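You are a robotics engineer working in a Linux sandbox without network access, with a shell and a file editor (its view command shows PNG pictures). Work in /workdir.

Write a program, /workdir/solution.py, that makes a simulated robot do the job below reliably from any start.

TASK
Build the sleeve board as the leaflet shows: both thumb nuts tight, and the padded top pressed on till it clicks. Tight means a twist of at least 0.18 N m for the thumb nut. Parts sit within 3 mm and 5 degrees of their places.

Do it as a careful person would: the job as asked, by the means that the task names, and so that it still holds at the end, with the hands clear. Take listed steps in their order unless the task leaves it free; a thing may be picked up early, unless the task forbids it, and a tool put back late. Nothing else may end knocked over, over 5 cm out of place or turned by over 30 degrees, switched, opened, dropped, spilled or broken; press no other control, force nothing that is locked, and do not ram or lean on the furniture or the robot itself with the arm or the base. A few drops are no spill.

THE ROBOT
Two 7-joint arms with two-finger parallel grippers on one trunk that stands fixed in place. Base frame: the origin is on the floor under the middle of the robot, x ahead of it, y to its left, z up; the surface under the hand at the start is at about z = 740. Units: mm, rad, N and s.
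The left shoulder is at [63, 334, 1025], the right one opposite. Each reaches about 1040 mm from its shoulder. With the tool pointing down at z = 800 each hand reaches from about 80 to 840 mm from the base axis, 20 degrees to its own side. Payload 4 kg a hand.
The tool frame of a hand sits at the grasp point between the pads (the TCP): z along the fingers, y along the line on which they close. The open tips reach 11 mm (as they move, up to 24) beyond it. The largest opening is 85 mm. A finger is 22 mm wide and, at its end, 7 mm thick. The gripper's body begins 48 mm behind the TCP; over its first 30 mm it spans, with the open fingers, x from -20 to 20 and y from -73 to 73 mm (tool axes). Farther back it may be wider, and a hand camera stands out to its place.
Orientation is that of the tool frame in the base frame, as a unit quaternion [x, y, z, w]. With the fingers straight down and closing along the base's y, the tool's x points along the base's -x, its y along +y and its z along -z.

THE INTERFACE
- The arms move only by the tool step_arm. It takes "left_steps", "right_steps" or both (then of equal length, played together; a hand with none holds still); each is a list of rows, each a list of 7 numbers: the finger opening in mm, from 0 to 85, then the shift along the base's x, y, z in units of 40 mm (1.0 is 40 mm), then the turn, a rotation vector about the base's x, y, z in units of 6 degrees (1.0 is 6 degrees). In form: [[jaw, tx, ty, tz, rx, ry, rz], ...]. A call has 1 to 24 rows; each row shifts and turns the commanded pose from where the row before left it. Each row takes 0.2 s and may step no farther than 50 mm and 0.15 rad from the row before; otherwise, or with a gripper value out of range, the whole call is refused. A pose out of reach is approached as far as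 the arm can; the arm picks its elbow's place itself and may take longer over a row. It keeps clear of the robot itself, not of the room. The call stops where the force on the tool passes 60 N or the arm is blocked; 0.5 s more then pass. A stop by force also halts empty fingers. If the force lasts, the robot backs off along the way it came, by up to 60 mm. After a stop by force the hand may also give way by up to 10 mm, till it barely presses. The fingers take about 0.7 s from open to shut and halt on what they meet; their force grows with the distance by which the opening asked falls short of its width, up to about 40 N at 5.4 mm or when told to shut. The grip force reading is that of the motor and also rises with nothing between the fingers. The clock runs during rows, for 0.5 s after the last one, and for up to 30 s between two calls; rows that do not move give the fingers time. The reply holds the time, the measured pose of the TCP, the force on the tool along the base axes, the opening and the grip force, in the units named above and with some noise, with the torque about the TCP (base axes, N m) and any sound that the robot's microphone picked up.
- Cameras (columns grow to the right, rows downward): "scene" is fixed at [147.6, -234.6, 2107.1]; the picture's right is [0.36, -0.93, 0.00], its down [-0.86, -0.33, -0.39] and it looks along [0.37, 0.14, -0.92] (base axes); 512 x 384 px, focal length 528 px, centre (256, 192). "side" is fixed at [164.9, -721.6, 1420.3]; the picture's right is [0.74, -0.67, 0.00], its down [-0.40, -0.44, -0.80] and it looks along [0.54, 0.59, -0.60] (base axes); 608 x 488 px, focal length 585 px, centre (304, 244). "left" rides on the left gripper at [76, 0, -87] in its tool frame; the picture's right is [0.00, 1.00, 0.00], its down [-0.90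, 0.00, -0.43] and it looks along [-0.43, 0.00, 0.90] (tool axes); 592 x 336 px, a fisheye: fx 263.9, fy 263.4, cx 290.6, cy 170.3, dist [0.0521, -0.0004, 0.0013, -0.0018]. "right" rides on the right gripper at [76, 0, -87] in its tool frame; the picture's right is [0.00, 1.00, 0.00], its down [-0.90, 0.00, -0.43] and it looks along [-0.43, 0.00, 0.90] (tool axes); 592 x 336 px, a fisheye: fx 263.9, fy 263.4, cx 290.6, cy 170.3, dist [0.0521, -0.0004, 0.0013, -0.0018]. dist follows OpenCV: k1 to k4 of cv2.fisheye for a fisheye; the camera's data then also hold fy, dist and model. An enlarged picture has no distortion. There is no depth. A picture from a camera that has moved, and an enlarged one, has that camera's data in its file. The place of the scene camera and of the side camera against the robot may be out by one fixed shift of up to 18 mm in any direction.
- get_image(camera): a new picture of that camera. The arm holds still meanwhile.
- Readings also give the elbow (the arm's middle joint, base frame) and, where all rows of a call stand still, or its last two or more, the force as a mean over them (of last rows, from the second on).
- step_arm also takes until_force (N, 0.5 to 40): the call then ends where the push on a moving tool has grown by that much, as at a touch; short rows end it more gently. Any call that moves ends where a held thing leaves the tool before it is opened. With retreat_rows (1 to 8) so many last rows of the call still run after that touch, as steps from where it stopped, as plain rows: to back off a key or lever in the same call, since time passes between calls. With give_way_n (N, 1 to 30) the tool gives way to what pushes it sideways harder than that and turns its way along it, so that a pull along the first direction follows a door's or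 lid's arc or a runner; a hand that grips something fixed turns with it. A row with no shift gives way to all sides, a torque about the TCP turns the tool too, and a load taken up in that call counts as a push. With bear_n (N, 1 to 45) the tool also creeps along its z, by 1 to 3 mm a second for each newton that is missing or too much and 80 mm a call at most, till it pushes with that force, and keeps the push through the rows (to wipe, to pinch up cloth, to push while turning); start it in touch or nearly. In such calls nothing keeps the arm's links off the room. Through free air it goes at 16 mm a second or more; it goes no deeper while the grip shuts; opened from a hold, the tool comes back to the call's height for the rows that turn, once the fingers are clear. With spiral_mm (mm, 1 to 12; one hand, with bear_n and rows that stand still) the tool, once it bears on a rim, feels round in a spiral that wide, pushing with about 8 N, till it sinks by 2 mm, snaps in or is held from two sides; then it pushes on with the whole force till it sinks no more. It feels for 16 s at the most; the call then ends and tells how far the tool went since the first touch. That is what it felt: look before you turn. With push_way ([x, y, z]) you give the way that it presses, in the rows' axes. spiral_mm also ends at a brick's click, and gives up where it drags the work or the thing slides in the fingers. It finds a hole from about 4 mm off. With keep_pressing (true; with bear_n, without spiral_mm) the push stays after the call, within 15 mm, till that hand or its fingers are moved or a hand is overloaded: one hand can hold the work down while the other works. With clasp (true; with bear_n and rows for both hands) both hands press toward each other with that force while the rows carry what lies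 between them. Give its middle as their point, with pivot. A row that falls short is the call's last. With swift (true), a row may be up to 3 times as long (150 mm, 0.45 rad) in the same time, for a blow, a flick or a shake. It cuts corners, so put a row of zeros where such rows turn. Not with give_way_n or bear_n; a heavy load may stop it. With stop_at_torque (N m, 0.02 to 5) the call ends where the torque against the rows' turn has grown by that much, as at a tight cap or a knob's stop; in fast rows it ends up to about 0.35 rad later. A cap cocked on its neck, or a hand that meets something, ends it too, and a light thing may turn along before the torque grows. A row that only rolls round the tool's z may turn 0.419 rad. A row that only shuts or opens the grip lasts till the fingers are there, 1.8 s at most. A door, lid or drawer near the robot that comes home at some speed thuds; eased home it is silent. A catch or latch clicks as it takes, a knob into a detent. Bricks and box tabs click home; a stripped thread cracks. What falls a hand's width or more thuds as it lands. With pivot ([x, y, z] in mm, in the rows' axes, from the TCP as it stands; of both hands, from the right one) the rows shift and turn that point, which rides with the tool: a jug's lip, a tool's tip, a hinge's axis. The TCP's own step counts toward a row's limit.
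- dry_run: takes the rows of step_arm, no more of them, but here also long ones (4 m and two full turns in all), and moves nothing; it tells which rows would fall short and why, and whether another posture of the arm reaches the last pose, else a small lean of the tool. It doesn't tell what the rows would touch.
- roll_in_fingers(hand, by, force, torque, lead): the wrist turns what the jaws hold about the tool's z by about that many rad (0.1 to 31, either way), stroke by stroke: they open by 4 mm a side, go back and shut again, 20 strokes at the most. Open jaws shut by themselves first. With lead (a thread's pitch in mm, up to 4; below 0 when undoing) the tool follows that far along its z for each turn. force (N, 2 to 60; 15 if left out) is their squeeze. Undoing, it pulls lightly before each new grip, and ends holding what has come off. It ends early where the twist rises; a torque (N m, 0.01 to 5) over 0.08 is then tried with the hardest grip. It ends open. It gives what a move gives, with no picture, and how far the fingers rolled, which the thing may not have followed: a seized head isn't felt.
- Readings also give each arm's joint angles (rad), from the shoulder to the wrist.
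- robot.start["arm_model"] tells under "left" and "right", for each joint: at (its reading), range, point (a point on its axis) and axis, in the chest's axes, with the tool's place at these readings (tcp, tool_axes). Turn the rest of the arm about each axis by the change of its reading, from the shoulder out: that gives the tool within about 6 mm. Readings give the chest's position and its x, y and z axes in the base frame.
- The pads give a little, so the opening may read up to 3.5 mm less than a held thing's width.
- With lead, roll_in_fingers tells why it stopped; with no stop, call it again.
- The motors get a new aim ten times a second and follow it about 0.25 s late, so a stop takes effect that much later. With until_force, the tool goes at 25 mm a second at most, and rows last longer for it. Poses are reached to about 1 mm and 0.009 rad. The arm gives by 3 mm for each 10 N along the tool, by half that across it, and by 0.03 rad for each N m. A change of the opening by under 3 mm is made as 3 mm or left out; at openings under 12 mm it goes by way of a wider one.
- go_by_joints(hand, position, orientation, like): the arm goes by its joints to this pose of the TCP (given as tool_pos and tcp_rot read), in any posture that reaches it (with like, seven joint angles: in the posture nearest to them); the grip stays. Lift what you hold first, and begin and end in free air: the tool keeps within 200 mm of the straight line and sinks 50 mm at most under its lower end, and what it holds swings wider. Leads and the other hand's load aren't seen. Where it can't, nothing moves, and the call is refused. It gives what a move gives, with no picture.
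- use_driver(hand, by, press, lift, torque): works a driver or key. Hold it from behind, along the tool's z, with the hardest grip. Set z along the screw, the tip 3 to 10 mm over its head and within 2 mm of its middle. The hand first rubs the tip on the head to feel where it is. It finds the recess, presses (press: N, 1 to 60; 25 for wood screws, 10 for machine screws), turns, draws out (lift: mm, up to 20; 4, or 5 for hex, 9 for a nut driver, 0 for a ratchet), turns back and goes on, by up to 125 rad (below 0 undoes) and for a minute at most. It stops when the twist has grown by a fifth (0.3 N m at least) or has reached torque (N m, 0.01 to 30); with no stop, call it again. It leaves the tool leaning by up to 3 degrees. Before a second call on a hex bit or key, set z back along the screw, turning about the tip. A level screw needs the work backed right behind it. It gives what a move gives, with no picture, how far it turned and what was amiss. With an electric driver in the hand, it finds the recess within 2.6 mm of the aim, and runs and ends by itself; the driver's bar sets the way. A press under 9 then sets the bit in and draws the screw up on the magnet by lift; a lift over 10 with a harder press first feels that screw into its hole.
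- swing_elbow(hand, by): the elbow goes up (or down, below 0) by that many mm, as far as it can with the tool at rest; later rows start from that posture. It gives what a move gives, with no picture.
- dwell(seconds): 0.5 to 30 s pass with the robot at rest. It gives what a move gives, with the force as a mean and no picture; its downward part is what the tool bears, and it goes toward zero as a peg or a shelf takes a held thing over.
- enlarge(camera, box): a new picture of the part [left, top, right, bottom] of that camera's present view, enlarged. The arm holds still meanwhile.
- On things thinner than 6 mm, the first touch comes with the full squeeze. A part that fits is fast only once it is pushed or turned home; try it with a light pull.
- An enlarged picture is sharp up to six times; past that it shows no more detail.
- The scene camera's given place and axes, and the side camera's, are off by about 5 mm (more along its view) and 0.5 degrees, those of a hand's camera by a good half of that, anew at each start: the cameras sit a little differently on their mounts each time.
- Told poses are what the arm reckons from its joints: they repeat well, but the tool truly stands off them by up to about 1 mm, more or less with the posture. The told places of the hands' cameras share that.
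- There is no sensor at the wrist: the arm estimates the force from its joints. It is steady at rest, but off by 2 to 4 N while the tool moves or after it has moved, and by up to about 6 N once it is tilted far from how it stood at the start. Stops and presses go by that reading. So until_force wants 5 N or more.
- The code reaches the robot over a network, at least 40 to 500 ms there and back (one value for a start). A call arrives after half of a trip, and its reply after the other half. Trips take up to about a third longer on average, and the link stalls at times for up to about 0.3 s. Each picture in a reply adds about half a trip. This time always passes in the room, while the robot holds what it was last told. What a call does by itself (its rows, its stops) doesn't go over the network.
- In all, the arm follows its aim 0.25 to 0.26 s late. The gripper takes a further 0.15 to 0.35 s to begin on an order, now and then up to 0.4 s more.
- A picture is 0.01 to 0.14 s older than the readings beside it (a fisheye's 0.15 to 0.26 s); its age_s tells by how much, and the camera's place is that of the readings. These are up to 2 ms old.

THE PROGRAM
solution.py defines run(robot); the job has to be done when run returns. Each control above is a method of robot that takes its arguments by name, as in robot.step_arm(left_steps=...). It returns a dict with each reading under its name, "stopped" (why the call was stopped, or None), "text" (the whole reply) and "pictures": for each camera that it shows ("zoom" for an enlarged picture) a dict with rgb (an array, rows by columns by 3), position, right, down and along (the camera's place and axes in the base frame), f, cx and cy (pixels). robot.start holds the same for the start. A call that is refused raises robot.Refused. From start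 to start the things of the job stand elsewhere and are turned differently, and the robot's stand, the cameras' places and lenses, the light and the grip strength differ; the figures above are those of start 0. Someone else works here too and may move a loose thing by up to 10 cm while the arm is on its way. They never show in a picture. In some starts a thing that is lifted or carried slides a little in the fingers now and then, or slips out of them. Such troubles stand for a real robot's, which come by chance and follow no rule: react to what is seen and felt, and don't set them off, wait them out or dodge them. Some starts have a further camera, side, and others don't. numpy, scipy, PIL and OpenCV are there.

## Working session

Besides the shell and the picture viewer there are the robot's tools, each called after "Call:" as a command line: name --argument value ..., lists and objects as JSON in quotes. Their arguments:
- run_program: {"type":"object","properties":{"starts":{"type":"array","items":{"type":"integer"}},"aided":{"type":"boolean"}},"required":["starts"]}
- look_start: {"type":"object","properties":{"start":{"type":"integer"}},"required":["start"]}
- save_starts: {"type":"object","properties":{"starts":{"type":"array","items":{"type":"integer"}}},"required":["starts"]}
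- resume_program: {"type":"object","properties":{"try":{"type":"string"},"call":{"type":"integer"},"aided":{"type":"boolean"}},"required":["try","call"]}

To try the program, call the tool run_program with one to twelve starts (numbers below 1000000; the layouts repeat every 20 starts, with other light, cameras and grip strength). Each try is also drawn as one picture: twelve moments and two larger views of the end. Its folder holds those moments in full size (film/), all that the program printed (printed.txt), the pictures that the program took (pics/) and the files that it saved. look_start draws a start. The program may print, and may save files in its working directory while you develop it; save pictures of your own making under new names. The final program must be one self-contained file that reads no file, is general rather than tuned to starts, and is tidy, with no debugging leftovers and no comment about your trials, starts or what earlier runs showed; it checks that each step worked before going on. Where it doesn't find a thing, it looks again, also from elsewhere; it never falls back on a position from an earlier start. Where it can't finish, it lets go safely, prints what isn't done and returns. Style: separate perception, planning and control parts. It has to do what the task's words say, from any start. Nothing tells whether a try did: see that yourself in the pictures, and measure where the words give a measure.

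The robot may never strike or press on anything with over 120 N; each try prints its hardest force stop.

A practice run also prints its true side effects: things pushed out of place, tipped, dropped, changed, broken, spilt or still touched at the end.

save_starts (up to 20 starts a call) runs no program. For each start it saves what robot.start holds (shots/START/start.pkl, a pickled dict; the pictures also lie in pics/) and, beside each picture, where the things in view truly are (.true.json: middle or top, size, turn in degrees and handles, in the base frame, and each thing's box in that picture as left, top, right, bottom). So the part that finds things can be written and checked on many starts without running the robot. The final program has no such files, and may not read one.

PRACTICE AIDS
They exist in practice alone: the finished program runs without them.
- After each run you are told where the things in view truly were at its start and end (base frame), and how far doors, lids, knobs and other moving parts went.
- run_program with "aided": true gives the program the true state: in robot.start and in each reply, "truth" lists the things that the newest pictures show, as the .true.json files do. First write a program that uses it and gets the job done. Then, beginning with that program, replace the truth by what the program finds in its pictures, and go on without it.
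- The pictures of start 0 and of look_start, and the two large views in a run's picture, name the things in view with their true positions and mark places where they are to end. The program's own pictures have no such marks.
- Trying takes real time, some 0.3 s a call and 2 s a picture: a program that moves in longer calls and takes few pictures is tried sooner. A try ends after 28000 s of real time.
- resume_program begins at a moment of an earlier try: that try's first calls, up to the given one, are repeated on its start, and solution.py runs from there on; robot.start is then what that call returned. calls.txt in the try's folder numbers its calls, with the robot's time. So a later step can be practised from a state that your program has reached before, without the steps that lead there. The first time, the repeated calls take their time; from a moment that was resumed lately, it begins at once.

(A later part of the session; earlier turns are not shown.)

```bash
cd /workdir && cat src/f_job.py
```

```text
class Job:
    """The steps of the leaflet. The left hand sets the small parts and the right one the boards."""

    ATTEMPTS = 12           # for each step
    NUDGES = ((0, 0), (0, 0), (1, 0), (-1, 0), (0, 1), (0, -1))     # ways to shift what is tried anew
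    STATIONS = ((640, 350), (560, 60), (380, 420), (360, 40), (560, -200))    # from which the table is searched
    GRIP_X = 13.0           # the boards balance here

    def __init__(self, robot):
        self.robot = robot
        self.left, self.right = Hand(robot, "left"), Hand(robot, "right")
        self.base = None        # its pose, with x towards the outer bolt
        self.arm_is_on = False
        self.loose = []         # the (shape, pose) of the small parts last seen lying loose
        self.failures = 0       # of the present step
        self.offers = 0         # how often its part has been lowered on to its place
        self.misgrips = 0       # how many grips on it have failed in a row

    def steps(self):
        """The (name, action) of each step. An action raises Trouble if it fails, and can then be run again."""
        bolts = list(enumerate(("middle", "outer")))
        return ([("finding the small parts", self.survey), ("finding the base", self.prepare_base)]
                + [(f"the post on the {name} bolt", partial(self.fit_round, POST, k)) for k, name in bolts]
                + [("setting up the right camera", self.calibrate_right), ("the arm", partial(self.fit_board, ARM)),
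                   ("pushing the arm down", self.push_arm_down)]
                + [(f"the washer on the {name} bolt", partial(self.fit_round, WASHER, k)) for k, name in bolts]
                + [step for k, name in bolts for step in (
                    (f"the nut on the {name} bolt", partial(self.fit_round, NUT, k)),
                    (f"tightening the nut on the {name} bolt", partial(self.tighten, k)))]
                + [("the padded top", partial(self.fit_board, TOP)), ("pressing the top home", self.press_top_home)])

    def build(self):
        """Does the steps in their order. Returns the names of those that are not done."""
        steps = self.steps()
        for number, (name, step) in enumerate(steps):
            self.failures = self.offers = self.misgrips = 0
            while not self.attempt(name, step):
                self.failures += 1
                if self.failures == self.ATTEMPTS:
                    return [name for name, _ in steps[number:]]
        return []

    def attempt(self, name, step):
        """Runs a step once. Tells whether it worked."""
        try:
            step()
            return True
        except (Trouble, self.robot.Refused) as trouble:
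            print(f"{name}: {trouble}")
            for hand in (self.left, self.right):
                hand.aim = hand.pose
            return False

    def leave(self):
        """Sets down what is still held and takes both hands clear."""
        for hand in (self.left, self.right):
            for name, action in (("emptying", hand.put_back), ("clearing", hand.park)):
                any(self.attempt(f"{name} the {hand.side} hand", action) for _ in range(3))

    def use(self, hand):
        """The hand, with the other one out of its way."""
        (self.right if hand is self.left else self.left).park()
        return hand

    def nudge(self, count):
        return np.array(self.NUDGES[count % len(self.NUDGES)], float)

    def bolt(self, k):
        return self.base.along(BOLTS_ON_BASE[k], BOLT_Z)

    def scene(self):
        self.left.park()
        self.right.park()
        return View(self.robot.get_image(camera="scene")["pictures"]["scene"])

    # ----- finding things

    def survey(self):
        """Finds the small parts, and sets up the left camera by them."""
        hand = self.use(self.left)
        hand.park()
        for station in ([640, 350], [600, 150], [600, 520]):
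            self.look_for_small_parts(hand, station)
            if len(self.loose) >= 4:
                marks = [(shape, pose.at_height(LYING_Z[shape]).at) for shape, pose in self.loose]
                self.loose = hand.calibrate(marks, CLEAR_Z + 25)
                return
        raise Trouble("too few of them are in sight")

    def calibrate_right(self):
        if self.failures:
            self.find_base(self.use(self.left))
        marks = [(shape, self.base.along(x, z)) for shape, z in ((BOLT, BOLT_Z), (POST, POST_Z)) for x in BOLTS_ON_BASE]
        self.use(self.right).calibrate(marks, CLEAR_Z + 35)

    def look_for_small_parts(self, hand, station):
        """Notes the upright parts that lie loose round this place. Returns the picture."""
        middle = np.r_[station[:2], TRAY_Z]
        hand.travel(hand.reach.survey_pose(middle, 1080.0), jaw=85.0)
        if hand.table_colour is None:
            hand.overview()
        view = hand.close_up(level_grid(middle, SURVEY_HALF, 50.0).reshape(-1, 3), 10.0)
        found = spot_small_parts(view, middle, seat_on(self.base, ARM) if self.arm_is_on else None)
        self.loose = ([part for part in found if self.base is None or not shows_on_bolt(view, self.base, part[1])]
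                      + [part for part in self.loose if (np.abs(part[1].at - middle)[:2] > SURVEY_HALF).any()])
        return view

    def look_down_on(self, hand, place):
        hand.travel(hand.reach.survey_pose(place, ahead=0.0 if hand.load else 40.0), None if hand.load else 85.0)

    def picture_board(self, hand, guess):
        """A picture from above of the board near `guess`, and of what may stand on it."""
        if np.linalg.norm((guess.at - hand.pose.point([40, 0, 0]))[:2]) > 70:
            self.look_down_on(hand, guess.at)
        return hand.close_up([guess.along(x, z) for x in (-185, 185) for z in (BASE_Z, ARM_Z)], 45.0)

    def spot_boards(self, hand, shape, z):
        """Yields rough poses of a board: where the scene camera has it, then from a look round."""
        guess, score = spot_board(self.scene(), shape, z, self.base)
        for place in [guess.at] * (score > 0.3) + [np.array([600.0, y, z]) for y in (0.0, -330.0, 330.0)]:
            self.look_down_on(hand, place)
            guess, score = spot_board(hand.overview(), shape, z, self.base)
            if score > 0.3:
                yield guess

    def find_base(self, hand):
        """Finds the base by the arm on it, or by its outline and the side on which the middle bolt stands."""
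        for guess in self.spot_boards(hand, BASE, BASE_Z):
            view = self.picture_board(hand, guess)
            if self.arm_is_on:
                arm, quality = measure_mounted_arm(view, guess.at, seat_on(self.base, ARM))
                if quality > GOOD_FIT:
                    self.base = base_under(arm)
                    return
                continue
            outline, quality = measure_board(view, BASE, guess)
            if quality > GOOD_FIT:
                view = hand.close_up(outline.along(0, BOLT_Z), 45.0)
                base, quality = orient_base(view, outline)
                if quality > GOOD_FIT:
                    self.base = base
                    return
        raise Trouble("the base is not in sight")

    def prepare_base(self):
        """Finds the base, and draws it nearer by a bolt if the hands need that."""
        hand = self.use(self.left)
        for _ in range(4):
            self.find_base(hand)
            if is_workable(self.base, self.left.reach, self.right.reach):
                return
            room = free_room(aligned(self.scene(), self.base), self.base)
            plan = plan_base_move(self.base, room, self.left.reach, self.right.reach)
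            if plan is None:
                raise Trouble("there is no room to draw it within reach")
            self.draw_base(hand, *plan)
        raise Trouble("it does not come within reach")

    def draw_base(self, hand, k, poses):
        """Takes the base by its bolt k and slides it through these poses."""
        hand.hover(self.bolt(k), 30.0)
        tip, quality = measure_upright(hand.close_up(self.bolt(k), 20.0), BOLT, self.bolt(k), 6.0)
        if quality < GOOD_FIT:
            raise Trouble("the base has been moved")
        grip = hand.reach.grip(tip.at - 45.0 * UP, hand.reach.easy_yaw(tip.at), BOLT_Z - 56.0, 2 * BOLT.radius)
        if grip is None:
            raise Trouble("its bolt stands out of reach")
        hand.descend(grip)
        hand.set_jaw(0.0)
        hand.feel(*(pose @ self.base.at_height(BASE_Z).inverse() @ grip for pose in poses), force=20.0)
        hand.set_jaw(30.0)

    # ----- what all parts share

    def measure_load(self, hand, also=(), slide=14.0):
        """Notes how the load now sits in the fingers. Returns the picture, or None if it sits badly."""
        shape, part = hand.load, hand.part
        if isinstance(shape, Board):
            view = hand.close_up(hand.pose.point([[-88, 0, 0], [67, 0, 0]]), 32.0)
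        else:
            view = hand.close_up([part.at, part.point(-shape.height * UP), *also], shape.radius + 8)
        held, quality = measure_held(view, shape, hand.pose, hand.held, slide)
        if quality > 0.5:
            hand.held = held
        return view if quality > 0.5 and held.tilt < MOST_TILT else None

    def check_load(self, hand, also=()):
        """Measures the load, and sets it down for a new grip if it sits badly."""
        return self.measure_load(hand, also) or self.give_up_grip(hand)

    def give_up_grip(self, hand):
        if isinstance(hand.load, Board):
            hand.put_back()
        else:
            self.set_aside(hand)
        raise Trouble("it sat askew in the fingers and was set down")

    def lower(self, hand, seat):
        """Lowers the load towards its seat till it meets something. Tells whether it has gone on."""
        offer = seat.shifted(seat.axes[:, :2] @ self.nudge(self.offers))
        self.offers += 1
        hand.close_in(offer.at_height(entry_height(hand.load) + 2.5) @ hand.held.inverse())
        lowest = offer.shifted(-2.0 * UP) @ hand.held.inverse()
        hand.feel(lowest, speed=3.0)
        for _ in range(2):
            if hand.part.at[2] > resting_height(hand.load) + 3.0:
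                hand.wiggle()
                hand.feel(hand.aim.at_height(lowest.at[2]), speed=3.0)
        return self.is_on(hand)

    def is_on(self, hand):
        slide = 0.0 if hand.load is ARM else 14.0       # a bolt hides the hole that would tell it
        return self.measure_load(hand, slide=slide) is not None and has_entered(hand.load, hand.part)

    def press(self, shape, x, force):
        """Presses on a board with the shut fingertips. Returns how far it then stands above its seat."""
        spot = seat_on(self.base, shape).point([x, 0, 0])
        hand = self.use(min((self.right, self.left), key=lambda h: max(h.reach.excess(Pose(spot + 45 * UP)), 0)))
        goal = hand.reach.grip(spot, hand.reach.easy_yaw(spot), spot[2], 0.0)
        if goal is None:
            raise Trouble(f"the {shape.name} lies out of reach")
        hand.travel(hand.reach.way_up(goal, hand.clear_z + 3.0)[-1], jaw=0.0)
        hand.descend(goal.shifted(-8.0 * UP), slack=np.inf)
        if hand.pose.at[2] < goal.at[2] - 5.0:
            raise Trouble(f"the {shape.name} is not under the fingers")
        if hand.pose.at[2] > goal.at[2] + 4.0:
            hand.wiggle()
        return hand.bear_down(force) - goal.at[2]

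    # ----- posts, washers and nuts

    def recall(self, *shapes, besides=()):
        """Yields, and forgets, the loose parts of these shapes, but for those in the places of `besides`."""
        for part in [part for part in self.loose if part[0] in shapes]:
            if all(np.linalg.norm(part[1].at - other.at) > 15 for _, other in besides):
                self.loose.remove(part)
                yield part

    def seek_round(self, hand, shape):
        """Yields (shape, pose) guesses at such a part. One that has slipped out may be in the way and comes first."""
        if hand.lost_at is None:
            yield from self.recall(shape)
        for station in [hand.lost_at] * (hand.lost_at is not None) + list(self.STATIONS):
            station, known = station[:2] + 90.0 * self.nudge(self.failures), self.loose
            view = self.look_for_small_parts(hand, station)
            yield from self.recall(shape, besides=known)
            if shape in TOPPLED:
                yield from spot_toppled_parts(view, station, TOPPLED[shape])
            yield from self.recall(shape)
        yield from self.recall(*LOOK_ALIKES.get(shape, ()))

    def find_round(self, hand, shape):
        """Finds such a part, upright or toppled, and measures it from near. Returns its shape and pose."""
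        for kind, guess in self.seek_round(hand, shape):
            hand.hover(guess.at, 2 * shape.radius + 15, 1.2 * self.nudge(self.failures).sum())
            view = hand.close_up(guess.at, 15.0 + (45.0 if kind is TOPPLED[POST] else kind.radius))
            kind, part, quality = identify(view, kind, guess, measure_from_near)
            if quality > 0.55 and not shows_on_bolt(view, self.base, part):
                if kind in (shape, TOPPLED.get(shape)):
                    return kind, part
                self.loose.append((kind, part))
        raise Trouble(f"no loose {shape.name} is in sight")

    def fetch_round(self, hand, shape, part):
        """Comes down on the part, looks that it is still there and grips it."""
        grips = plan_round_grips(hand.reach, shape, part, obstacles(self.base, self.arm_is_on, self.loose))
        if not grips:
            raise Trouble(f"the {shape.name} lies out of reach")
        grip = grips[self.misgrips % len(grips)]
        self.misgrips += 1
        self.loose.insert(0, (shape, part))
        hand.descend(grip, slack=7.0, via=run_in(grip))
        view = hand.close_up(part.at, 10.0 + (45.0 if shape is TOPPLED[POST] else shape.radius))
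        part, quality = measure(view, shape, part, freedom(x=5, y=5, z=1, yaw=0.1 * isinstance(shape, Toppled)))
        if quality < 0.35:
            self.misgrips -= 1
            raise Trouble(f"the {shape.name} has been moved")
        hand.grip(shape, part, 2 * shape.radius)
        if isinstance(shape, Toppled):
            hand.load, hand.held = shape.upright, hand.held @ shape.top_face
        self.loose.pop(0)
        self.misgrips = 0
        if run_in(grip) is not grip:
            hand.move(run_in(grip), speed=10.0)

    def set_aside(self, hand):
        """Sets the small part in the fingers upright on a free spot of the table."""
        shape = hand.load
        self.look_down_on(hand, SPARE_PLACE)
        pose = plan_setting_aside(hand.reach, shape, hand.held, free_room(hand.overview(), self.base))
        if pose is None:
            raise Trouble("there is no room to set it down")
        goal = pose @ hand.held.inverse()
        hand.travel(goal.shifted(40.0 * UP))
        hand.descend(goal.shifted(-10.0 * UP), slack=np.inf)
        hand.release()
        self.loose.insert(0, (shape, Pose(pose.point(-shape.height * UP)).at_height(TABLE_Z + shape.height)))
        hand.park()

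    def sight_bolt(self, hand, k):
        """Holds the load beside the bolt and measures both. Returns the load's seat."""
        shape, guess = hand.load, self.bolt(k)
        top = guess + (shape.height + 10.0) * UP
        yaw = hand.reach.carrying_yaw(top, hand.held)
        hand.travel(hand.reach.nearest(Pose.level(top + 25.0 * direction(yaw), yaw) @ hand.held.inverse()))
        tip, quality = measure_upright(self.check_load(hand, [guess]), BOLT, guess, 16.0)
        if quality < 0.7:
            self.find_base(hand)
            raise Trouble("the bolt was not in its place")
        self.base = base_with_bolt_at(self.base, k, tip.at)
        return Pose.level(tip.at, yaw).at_height(SEATED_Z[shape])

    def find_on_bolt(self, hand, shape, k):
        """Looks from up to three sides for such a part on the bolt. Returns its pose, or None."""
        for spin in (0.0, 1.2, -1.2):
            if spin > 0:
                self.find_base(hand)
            top = self.base.along(BOLTS_ON_BASE[k], SEATED_Z[shape] + 3.0 * (shape is NUT))
            hand.hover(top, 2 * shape.radius + 15, spin)
            part, quality = measure_upright(hand.close_up(top, shape.radius + 12), shape, top, 7.0, 3.0)
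            if quality > 0.55:
                return part
        return None

    def fit_round(self, shape, k):
        """Puts such a part on the bolt k, and looks that it is there."""
        hand = self.use(self.left)
        if hand.load is None:
            if self.failures and self.find_on_bolt(hand, shape, k):
                return
            self.fetch_round(hand, *self.find_round(hand, shape))
        if hand.held.tilt > MOST_TILT:
            self.give_up_grip(hand)
        if not self.lower(hand, self.sight_bolt(hand, k)):
            raise Trouble("it did not go on")
        self.base = base_with_bolt_at(self.base, k, hand.part.at)
        hand.release()
        if not self.find_on_bolt(hand, shape, k):
            raise Trouble("it is not on the bolt")

    def tighten(self, k):
        """Runs the nut down with a light grip, then turns it home with the hardest."""
        hand = self.use(self.left)
        nut = self.find_on_bolt(hand, NUT, k)
        if nut is None:
            self.fit_round(NUT, k)
            raise Trouble("the nut had come off")
        above_nut = fingertip_depth(2 * NUT.radius) - NUT.height + 3.0
        hand.descend(hand_pose(nut.at + above_nut * UP, hand_yaw(hand.aim)))
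        snug = any(hand.roll(31.0, 15, SNUG_TWIST) for _ in range(5))
        if snug:
            hand.descend(hand.pose.at_height(NUT_Z + above_nut))
            for _ in range(3):
                hand.roll(0.8, 60, FULL_TWIST)
        tight = snug and hand.roll(0.8, 60, np.interp(self.failures, (0, 4), PROOF_TWISTS))
        self.base = base_with_bolt_at(self.base, k, hand.pose.at)
        nut = self.find_on_bolt(hand, NUT, k)
        if not tight or nut is None or nut.at[2] > NUT_Z + 2.5:
            raise Trouble("the nut is not tight on its washer")

    # ----- the arm and the padded top

    def find_board(self, hand, shape):
        """The pose of the board, wherever it lies: it may already be on the work."""
        guesses = self.spot_boards(hand, shape, LYING_Z[shape])
        for guess in itertools.chain([seat_on(self.base, shape)] * bool(self.failures), guesses):
            view = self.picture_board(hand, guess)
            pose, quality = measure_loose_board(view, shape, guess)
            if quality > 0.5:
                if shape is TOP:
                    pose = centred_by_ends(view, pose)
                    if shows_pockets(view, pose):
                        raise Trouble("it lies upside down")
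                return pose
        raise Trouble(f"the {shape.name} is not in sight")

    def fetch_board(self, hand, shape, part):
        """Grips the board where it balances, lifts it clear and looks how it sits."""
        width = shape.width_at(self.GRIP_X + 11.0)
        middle = part.point([self.GRIP_X, 0, -shape.height / 2])
        tips_z = middle[2] - shape.height / 2 - (10.0 if shape is ARM else 4.0)
        grip = hand.reach.grip(middle, part.yaw, max(tips_z, TABLE_Z + 1.0), width, -np.arcsin(part.axes[2, 0]))
        if grip is None:
            raise Trouble(f"the {shape.name} lies out of reach")
        hand.travel(hand.reach.way_up(grip, max(hand.clear_z, grip.at[2] + 50.0))[-1], jaw=width + 17.0)
        view = hand.close_up(part.point([[-90, 0, 0], [150, 0, 0]]), 40.0)
        part, quality = refine(view, shape, part, freedom(x=2, y=2, z=1, yaw=0.01, axes=part.axes))
        if quality < 0.45:
            raise Trouble(f"the {shape.name} has been moved")
        hand.descend(grip, slack=12.0)
        hand.grip(shape, part, width)
        hand.rise(hand.clear_z)
        if hand.part.tilt > 0.05:
            hand.move(hand.reach.nearest(Pose.level(hand.part.at, hand.part.yaw) @ hand.held.inverse()))
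        back = max(hand.aim.at[0] - 590.0, 0.0)         # clear of the leaflet before it is swung round
        hand.move(hand.aim.shifted([-back, 0, 0]), settle=True)
        self.check_load(hand)

    def sight_seat(self, hand):
        """Holds the board beside its place and measures what it goes on. Returns its seat."""
        shape = hand.load
        mark, stations, z = (BOLT, BOLT_HOLES, BOLT_Z) if shape is ARM else (PEG_HOLE, PEG_HOLES, ARM_Z)
        seat = seat_on(self.base, shape)
        along, outward = 14.0 * self.nudge(self.failures)
        aside = (68.0 + abs(outward)) * np.sign(np.sin(seat.yaw - hand.reach.heading(seat.at)))
        beside = (seat.shifted(aside * seat.axes[:, 1]) @ hand.held.inverse()).at_height(hand.clear_z + 10.0)
        fits = []
        for place in (seat.along(x, z) for x in stations):
            hand.travel(hand.reach.nearest(beside.shifted((beside.local(place)[0] + 33.0 + along) * seat.axes[:, 0])))
            fits.append(measure_upright(hand.close_up(place, 22.0), mark, place, 12.0))
        seat, quality = through_marks(fits, stations, SEATED_Z[shape], 2.0)
        if quality < 0.55:
            self.find_base(self.use(self.left))
            raise Trouble(f"the {mark.name}s were not in their places")
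        self.base = base_under(seat)
        return seat

    def fit_board(self, shape):
        """Lays the arm over the bolts, or the top with its pegs in the arm."""
        hand = self.use(self.right)
        if hand.load is None:
            if not self.failures:
                self.find_base(hand)
            part = self.find_board(hand, shape)
            if lies_over(part, seat_on(self.base, shape)) and has_entered(shape, part):
                return
            self.fetch_board(hand, shape, part)
        seat = self.sight_seat(hand)
        hand.travel(seat.at_height(entry_height(shape) + 12.0) @ hand.held.inverse())
        self.check_load(hand)
        if not self.lower(hand, seat):
            raise Trouble("it did not go on")
        hand.release()

    def push_arm_down(self):
        """Presses beyond the bolts, which frees an arm that has jammed aslant, and then between them."""
        self.arm_is_on = True
        if self.failures:
            self.find_base(self.use(self.right))
            self.press(ARM, BOLT_HOLES[0] - 25.0, 14.0)
        self.press(ARM, BOLT_HOLES[1] + 25.0, 20.0)
        if self.press(ARM, np.mean(BOLT_HOLES), 14.0) > 2.2:
            raise Trouble("it sticks on the bolts")

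    def has_clicked(self):
        return "snap" in self.left.sounds + self.right.sounds

    def press_top_home(self):
        """Presses over both pegs till the top has clicked and lies flat on the arm."""
        if self.failures and not self.has_clicked():
            self.fit_board(TOP)
        for force in (32.0, 52.0):
            gaps = [self.press(TOP, x, force) for x in PEG_HOLES]
            if self.has_clicked() and max(gaps) < 3.0:
                return
        raise Trouble("it did not click")


def run(robot):
    job = Job(robot)
    undone = job.build()
    job.leave()
    print("Not done: " + "; ".join(undone) + "." if undone else "The sleeve board is built.")
```

```bash
cd /workdir && cat src/e_hand.py; sed -n 1,140p src/d_plan.py
```

```text
# ======================================================================================
# Control
# ======================================================================================

SNUG_TWIST = 0.08               # N m; a nut that takes this has reached its washer
FULL_TWIST = 0.45               # as the wrist reads it; the nut keeps less
PROOF_TWISTS = (0.3, 0.22)      # what a tight nut has to bear: at first, and where the fingers keep slipping


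class Trouble(Exception):
    """A step went wrong in a way that another attempt may mend."""


class Hand:
    """One arm with its gripper and camera."""

    def __init__(self, robot, side):
        self.robot, self.side = robot, side
        self.reading = robot.start
        self.reach = Reach(self._shoulder())
        self.aim = self.pose
        self.jaw = min(self.width, 85.0)
        self.parked = False
        self.load, self.held = None, None       # the shape in the fingers, and its pose in the hand
        self.sources = {}                       # by name: the hand's pose where it first took such a part
        self.lost_at = None                     # where the last load slipped out
        self.sounds = ""
        first = robot.start["pictures"][side]
        self.lens = {key: value for key, value in first.items() if key != "rgb"}
        self.picture_size = first["rgb"].shape[1::-1]
        self.camera_in_hand = self.pose.inverse() @ View(first).told
        self.mount = None
        self.table_colour = None

    def _shoulder(self):
        start = self.robot.start
        joints = np.array(start["arm_model"][self.side]["point"], float)
        chest = Pose(start["chest position"], np.transpose(start["chest axes"]))
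        return chest.point([joints[0, 0], joints[0, 1], joints[1, 2]])

    # ----- readings

    @property
    def pose(self):
        axes = Rotation.from_quat(self.reading[self.side + "_tcp_rot"]).as_matrix()
        return Pose(self.reading[self.side + "_tool_pos"], axes @ TOOL_IN_HAND)

    @property
    def width(self):
        return self.reading[self.side + "_width"]

    @property
    def push(self):
        """The force with which the hand bears down."""
        return self.reading[self.side + "_ft_force"][2]

    @property
    def part(self):
        """The pose of what the hand holds."""
        return self.pose @ self.held

    @property
    def clear_z(self):
        """The height at which the hand and its load pass over everything."""
        below = 0.0 if self.load is None else self.load.height + PEG_LENGTH * (self.load is TOP) - self.held.at[2]
        return CLEAR_Z + max(below, fingertip_depth(0))

    def _wound_yaw(self):
        """The hand's yaw, counted so that it tells how far the last joint is wound."""
        model = self.robot.start["arm_model"][self.side]
        sense = -np.sign(np.dot(model["axis"][6], model["tool_axes"][2]))
        rough = self.reach.easy_yaw(self.pose.at) + sense * self.reading[self.side + "_joint angles"][6]
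        return rough + wrap(hand_yaw(self.aim) - rough)

    # ----- motion

    def _rows(self, goals, speed):
        """Rows from the aim through the goals, turning the way that the wrist allows."""
        rows, wound = [], self._wound_yaw()
        for goal in goals:
            easy, start = self.reach.easy_yaw(goal.at), self.aim
            spin = easy + wrap(hand_yaw(goal) - easy) - wound
            if abs(wrap(spin)) < 0.2:
                spin = wrap(spin)
            wound += spin
            rest = turn_between(start.axes, turn(-spin * UP) @ goal.axes)
            count = max(np.linalg.norm(goal.at - start.at) / speed, (abs(spin) + np.linalg.norm(rest)) / 0.14)
            count = max(int(np.ceil(count)), 1)
            shares = np.ones(count) if count < 3 else np.r_[0.5, np.ones(count - 1), 0.5]
            for share in np.cumsum(shares) / count:
                aim = Pose(start.at + share * (goal.at - start.at),
                           turn(share * spin * UP) @ turn(share * rest) @ start.axes)
                rows.append(self._row(aim.at - self.aim.at, turn_between(self.aim.axes, aim.axes)))
                self.aim = aim
        return rows

    def _row(self, shift=np.zeros(3), rotation=np.zeros(3)):
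        return [float(v) for v in (self.jaw, *(shift / 40.0), *(np.degrees(rotation) / 6.0))]

    def _take(self, reply):
        """Notes a reply, and raises Trouble if the load has left the fingers."""
        self.reading, self.parked = reply, False
        self.sounds += str(reply.get("heard", ""))
        if reply["stopped"]:
            self.aim = self.pose
        if self.load is not None and (self.width < 18 or "left the tool" in str(reply["stopped"])):
            lost, self.load, self.lost_at = self.load, None, self.pose.at
            raise Trouble(f"the {lost.name} slipped out of the fingers")
        return reply["stopped"]

    def play(self, rows, **options):
        """Runs the rows. Returns why they were stopped, or None."""
        for first in range(0, len(rows), 24):
            reply = self.robot.step_arm(**{self.side + "_steps": rows[first:first + 24]}, **options)
            if reply["stopped"]:
                break
        return self._take(reply)

    def move(self, *goals, speed=35.0, settle=False):
        """Goes through the goals in free air; `speed` is in mm a row."""
        for way in (goals, goals[-1:]):
            stopped = self.play(self._rows(way, speed) + [self._row()] * (2 if settle else 0))
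            if stopped:
                raise Trouble(f"the {self.side} hand was stopped: {stopped}")
            if np.linalg.norm(self.pose.at - self.aim.at) < 4.0:
                return
            self.aim = self.pose
        raise Trouble(f"the {self.side} hand fell short")

    def rise(self, z):
        if self.aim.at[2] < z - 2.0:
            self.move(*self.reach.way_up(self.aim, z), speed=25.0)

    def travel(self, goal, jaw=None):
        """Goes to a goal that lies in free air, over everything on the way, and comes to rest."""
        self.rise(self.clear_z)
        if jaw is not None:
            self.jaw = jaw
        above = self.reach.way_up(goal, self.clear_z)[::-1] if goal.at[2] < self.clear_z else []
        self.move(*above, goal, settle=True)

    def hover(self, point, jaw, spin=0.0):
        """Goes over a point, as near as it can."""
        yaw = self.reach.easy_yaw(point) + spin
        self.travel(self.reach.nearest(hand_pose(np.r_[point[:2], self.clear_z], yaw)), jaw)

    def park(self):
        """Goes out of the way, and unwinds the arm there if it is in an awkward posture."""
        if self.parked:
            return
        at = (WAIT_PLACE if self.load else REST_PLACE) * [1, np.sign(self.reach.shoulder[1]), 1]
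        rest = hand_pose(at, self.reach.easy_yaw(at))
        self.rise(self.clear_z)
        self.play(self._rows([rest], 40.0))
        joints = np.array(self.reading[self.side + "_joint angles"])
        if not self.load and (np.abs(joints - REST_JOINTS) > [1.0, 0.25, 1.0, 0.3, 0.4, 0.3, 0.6]).any():
            quaternion = Rotation.from_matrix(rest.axes @ TOOL_IN_HAND).as_quat()
            with suppress(self.robot.Refused):
                self._take(self.robot.go_by_joints(hand=self.side, position=at.tolist(),
                                                   orientation=quaternion.tolist(), like=REST_JOINTS.tolist()))
        self.aim = self.pose
        if np.linalg.norm(self.pose.at - at) > 60.0:
            raise Trouble(f"the {self.side} hand does not get out of the way")
        self.parked = True

    def close_in(self, goal):
        """Comes down on the goal in stages, each of which mends the error that the last one left."""
        self.move(goal.shifted(7.0 * UP), settle=True)
        for height in (3.0, 0.0):
            self.aim = self.pose
            self.move(goal.shifted(height * UP), settle=True)

    def feel(self, *goals, force=7.0, speed=5.0):
        """Goes through the goals till something pushes back with `force`. Tells whether it did."""
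        return bool(self.play(self._rows(goals, speed), until_force=force))

    def wiggle(self):
        """Circles a little under a light push, so that a load that has caught on a rim slips in."""
        shares = np.linspace(0, 1, 18)[1:]
        self.feel(*(self.aim.shifted(2.0 * (share < 1) * direction(4 * np.pi * share) - 4.0 * share ** 0.5 * UP)
                    for share in shares), force=14.0)
        self.aim = self.pose

    def descend(self, goal, slack=3.0, via=None):
        """Lowers the hand to the goal, or till it touches something within `slack` above that."""
        self.aim = self.pose
        way = self.reach.way_up(via or goal, self.aim.at[2])[::-1]
        self.move(way[0])
        if self.feel(*way[1:], via or goal, goal) and self.pose.at[2] > goal.at[2] + slack:
            raise Trouble(f"the {self.side} hand met something on its way down")

    def bear_down(self, force):
        """Builds up this push on what the hand touches, and eases off. Returns the height reached."""
        start = self.aim
        for _ in range(8):
            if self.push > force - 2.5 or self.pose.at[2] < start.at[2] - 35.0:
                break
            if self.play(self._rows([self.aim.shifted((self.push - force) / STIFFNESS * UP)], 3.0)):
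                break
        lowest = self.pose.at[2]
        self.move(start.shifted(3.0 * UP), speed=10.0)
        return lowest

    def roll(self, angle, squeeze, torque):
        """Screws what lies between the fingers in or out. Tells whether the torque was reached."""
        stopped = self._take(self.robot.roll_in_fingers(
            hand=self.side, by=angle, force=squeeze, torque=torque, lead=float(np.copysign(PITCH, angle))))
        self.aim, self.jaw = self.pose, self.width
        if self.width < 10:
            raise Trouble("nothing lies between the fingers")
        return "twist" in str(stopped)

    # ----- the gripper

    def set_jaw(self, opening):
        self.jaw = opening
        self.play([self._row()])

    def grip(self, shape, pose, width):
        """Shuts the fingers on the part at this pose, and checks by their width that they have it."""
        opening = self.jaw
        self.set_jaw(0.0)
        if not width - 4.0 < self.width < width + 2.5:
            self.set_jaw(opening)
            raise Trouble(f"the fingers did not shut on the {shape.name}")
        self.load, self.held = shape, squared(self.pose.inverse() @ pose)
        self.sources.setdefault(shape.name, self.pose)
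        self.lost_at = None

    def release(self):
        self.load = None
        self.set_jaw(min(self.width + 15.0, 85.0))

    def put_back(self):
        """Sets the load down where it came from."""
        if self.load is not None:
            source = self.sources[self.load.name]
            self.travel(self.reach.way_up(source, self.clear_z)[-1])
            self.descend(source.shifted(-3.0 * UP), slack=np.inf)
            self.release()

    # ----- pictures

    def _view(self, picture):
        blockers = [(self.pose, *box) for box in gripper_boxes(self.width)]
        return View(picture, self.mount, self.table_colour, blockers)

    def overview(self):
        view = self._view(self.robot.get_image(camera=self.side)["pictures"][self.side])
        view.hues(view.camera.point(UP))
        self.table_colour = view.table_colour
        return view

    def close_up(self, points, margin):
        """An enlarged picture that holds these points, with `margin` mm round them."""
        camera = self.pose @ self.camera_in_hand
        whole = View(dict(self.lens, rgb=np.zeros((1, 1, 3)), position=camera.at, right=camera.axes[:, 0],
                          down=camera.axes[:, 1], along=camera.axes[:, 2]), self.mount)
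        points = np.atleast_2d(points)
        pixels = np.clip(whole.project(points), 0, self.picture_size)
        pad = margin * np.array([[whole.scale(point)] for point in points])
        low, high = (pixels - pad).min(0), (pixels + pad).max(0)
        middle, half = (low + high) / 2, np.maximum((high - low) / 2, 45)
        box = np.clip([middle - half, middle + half], 0, self.picture_size).ravel()
        reply = self.robot.enlarge(camera=self.side, box=[int(v) for v in box])
        return self._view(reply["pictures"]["zoom"])

    def calibrate(self, marks, z):
        """Finds how the camera sits by looking at the (shape, top) marks from five places."""
        tops = np.array([top for _, top in marks])
        middle, quarter = tops.mean(0), np.copysign(np.pi / 2, self.reach.shoulder[1])
        sightings = []
        for spin, aside, rise in ((quarter, 0, 40), (0, 100, 110), (0, -100, 60), (0, 0, 0), (-quarter, 0, 0)):
            pose = hand_pose(np.r_[middle[:2], z + rise], self.reach.easy_yaw(middle) + spin)
            self.travel(self.reach.nearest(pose.shifted(aside * pose.axes[:, 1])), jaw=85.0)
            view = self.close_up(tops, 28.0)
            for number, (shape, top) in enumerate(marks):
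                found, quality = measure_upright(view, shape, top, 13.0, 3.0)
                if quality > GOOD_FIT:
                    sightings.append((view.told, number, view.camera.local(found.at)))
        counts = np.bincount([number for _, number, _ in sightings], minlength=len(marks))
        if np.sum(counts >= 4) < 2:
            raise Trouble(f"the {self.side} camera lost sight of its marks")
        mount, places, misses = solve_mount(sightings, tops[:, 2])
        if np.median(misses) > 0.6:
            raise Trouble(f"the {self.side} camera's views of its marks disagree")
        self.mount = mount
        return [(shape, Pose(place)) for (shape, _), place, count in zip(marks, places, counts) if count]

# ======================================================================================
# Planning
# ======================================================================================

# A hand's pose is that of its grasp point, with z up the hand and y along the closing line.
# The hand's camera then sits on the side of -x and looks down towards +x.
TOOL_IN_HAND = np.diag([-1.0, 1.0, -1.0])
WRIST_HEIGHT = 309.5
REACH = 728.0
MOST_LEAN = 0.38                                                    # of a hand, for the sake of reach
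MOST_TILT = 0.5                                                     # of a load that can still be set in place
STIFFNESS = 2.5                                                     # N for each mm of push, at the most
DRAG_RADIUS = 130.0                                                 # of the base's friction on the table
REST_PLACE = np.array([350.0, 560.0, 1000.0])                       # of the left hand; the right mirrors it
WAIT_PLACE = np.array([540.0, 430.0, 960.0])                        # the same, with something in the fingers
SPARE_PLACE = np.array([430.0, 330.0, TABLE_Z])                     # round here the left hand can lie flat
REST_JOINTS = np.array([-0.67, 0.2, 0.0, 1.85, 0.0, 1.1, 0.0])      # elbow up, no joint near its end


def fingertip_depth(opening):
    """How far the fingertips reach below the grasp point."""
    return np.interp(opening, [0, 24, 36, 60, 80, 85], [24.2, 23.9, 23.0, 19.1, 12.8, 11.0])


def gripper_boxes(opening):
    """The (low, high) corners of boxes that hold the gripper, in the hand's frame."""
    pad = opening / 2
    side = [([-12, pad - 0.3, -fingertip_depth(opening) - 0.5], [12, pad + 9, 18]),
            ([-16, pad + 3, 8], [16, 75, 48]), ([-21, 0.5 * pad, 26], [21, 75, 48])]
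    boxes = [(np.array(low, float), np.array(high, float)) for low, high in side]
    boxes += [(low * [1, -1, 1], high * [1, -1, 1]) for low, high in boxes]
    return boxes + [(np.array([-22.0, -75, 52]), np.array([22.0, 75, 130]))]


def hand_pose(at, yaw, lean=0.0):
    """A positive lean tips the wrist towards the hand's x."""
    return Pose(at, turn(yaw * UP) @ turn([0, lean, 0]))


def hand_yaw(pose):
    return np.arctan2(-pose.axes[0, 1], pose.axes[1, 1])


def squared(held):
    """A part's pose in the hand after the shutting pads have centred it and lined it up."""
    return Pose(held.at * [1, 0, 1], turn([0, np.arctan2(held.axes[0, 2], held.axes[2, 2]), 0]))


class Reach:
    """What one arm can reach, and which way its hand is best turned."""

    def __init__(self, shoulder):
        self.shoulder = np.array(shoulder, float)

    def heading(self, point):
        return np.arctan2(point[1] - self.shoulder[1], point[0] - self.shoulder[0])

    def easy_yaw(self, point):
        """The yaw that leaves the last joint in the middle of its range."""
        return self.heading(point) - np.pi

    def excess(self, pose):
        """By how much the pose lies out of reach; below zero within it."""
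        return np.linalg.norm(pose.point(WRIST_HEIGHT * UP) - self.shoulder) - REACH

    def nearest(self, pose):
        """The pose, drawn level towards the shoulder till it is in reach."""
        offset = pose.point(WRIST_HEIGHT * UP) - self.shoulder
        over = np.hypot(*offset[:2]) - np.sqrt(max(REACH ** 2 - offset[2] ** 2, 0))
        return pose.shifted(-max(over, 0) * direction(self.heading(self.shoulder + offset)))

    def ceiling(self, pose):
        """The greatest height to which the pose can rise straight up."""
        offset = pose.point(WRIST_HEIGHT * UP) - self.shoulder
        return pose.at[2] - offset[2] + np.sqrt(max(REACH ** 2 - offset[:2] @ offset[:2], 0))

    def way_up(self, pose, z):
        """Poses that lead from this one to the height z, straight up for as long as the arm can."""
        straight = pose.at_height(max(min(z, self.ceiling(pose)), pose.at[2]))
        return [straight, self.nearest(straight.at_height(z))] if straight.at[2] < z else [straight]

    def survey_pose(self, point, z=1050.0, ahead=40.0):
        """A pose from which the hand's camera has the table round this point in view."""
        yaw = self.easy_yaw(point) + np.copysign(np.pi / 2, self.shoulder[1])
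        return self.nearest(hand_pose(np.r_[point[:2], z] - ahead * direction(yaw), yaw))

    def grip(self, centre, yaw, tips_z, width, wanted_lean=0.0):
        """The hand's pose round `centre`, with the nearest lean that leaves it room to lift."""
        sense = np.sign(np.cos(yaw - self.easy_yaw(centre)))
        for lean in wanted_lean + sense * np.arange(0.0, MOST_LEAN, np.radians(1.0)):
            axis = hand_pose(centre, yaw, lean).axes[:, 2]
            z = tips_z + fingertip_depth(width) * np.cos(lean) + 11 * abs(np.sin(lean))
            pose = hand_pose(centre + axis * (z - centre[2]) / axis[2], yaw, lean)
            if self.ceiling(pose) > z + 45:
                return pose
        return None

    def carrying_yaw(self, top, held):
        """A yaw at which the hand can hold a round part upright with its top at this point."""
        yaws = self.easy_yaw(top) + np.radians([0, 90, -90, 150, -150])
        return min(yaws, key=lambda yaw: max(self.excess(Pose.level(top, yaw) @ held.inverse()), 0))


def obstacles(base, arm_is_on, loose):
    """Points on the work so far and on the (shape, pose) parts that lie loose."""
    rings = [(POST, z) for z in np.arange(POST_Z, BASE_Z, -15.0)] + [(NUT if arm_is_on else BOLT, BOLT_Z)]
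    points = [base.point(np.insert(BASE.outline, 2, 0.0, axis=1))]
    points += [base.along(x, z) + ring(shape.radius, 0, 16)[0] for x in BOLTS_ON_BASE for shape, z in rings]
    if arm_is_on:
        points += [seat_on(base, ARM).point(np.insert(ARM.outline, 2, z, axis=1)) for z in (0.0, -ARM.height)]
    return np.vstack(points + [pose.point(ring(shape.radius, 0, 16)[0]) for shape, pose in loose])


def run_in(grip):
    """The pose from which a hand that lies flat slides in along its fingers, as it must under the arm."""
    return grip @ Pose(60.0 * UP) if grip.tilt > MOST_TILT else grip


def clashes(grip, opening, points):
    """How often the gripper, its wrist or its camera meets one of the points on its way down to this grip."""
    boxes = gripper_boxes(opening) + [([-40, -40, 85], [40, 40, 250]), ([-96, -20, 68], [-22, 20, 130])]
    way = [run_in(grip).shifted(z * UP) for z in np.arange(15.0, BOLT_Z - TABLE_Z, 15.0)] + [grip]
    local = np.vstack([pose.local(points) for pose in way])
    return sum(((local - first) * (local - second) < 0).all(1).sum() for first, second in boxes)


def grip_on_round(reach, shape, part, yaw, lean):
    """The hand's pose for such a grip on a small part, or None if it cannot be had."""
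    if isinstance(shape, Toppled):
        towards_camera = -np.sign(np.cos(yaw - part.yaw))       # this end will be its top
        centre = part.point(0.2 * shape.length * towards_camera * AHEAD)
        grip = reach.grip(centre, yaw, centre[2] - 13.0, 2 * shape.radius, lean)
        return grip if grip is not None and (grip.inverse() @ part).axes[0, 2] > -0.1 else None
    depth, to_corner = {POST: (24.0, 0.0), WASHER: (6.0, 8.0), NUT: (5.7, 4.0)}[shape]
    centre = part.point(-min(shape.height / 2, 6.0) * UP)
    centre -= to_corner * np.sign(lean) * direction(yaw)        # leaning fingertips reach lowest with one corner
    return reach.grip(centre, yaw, centre[2] - depth, 2 * shape.radius, lean)
```

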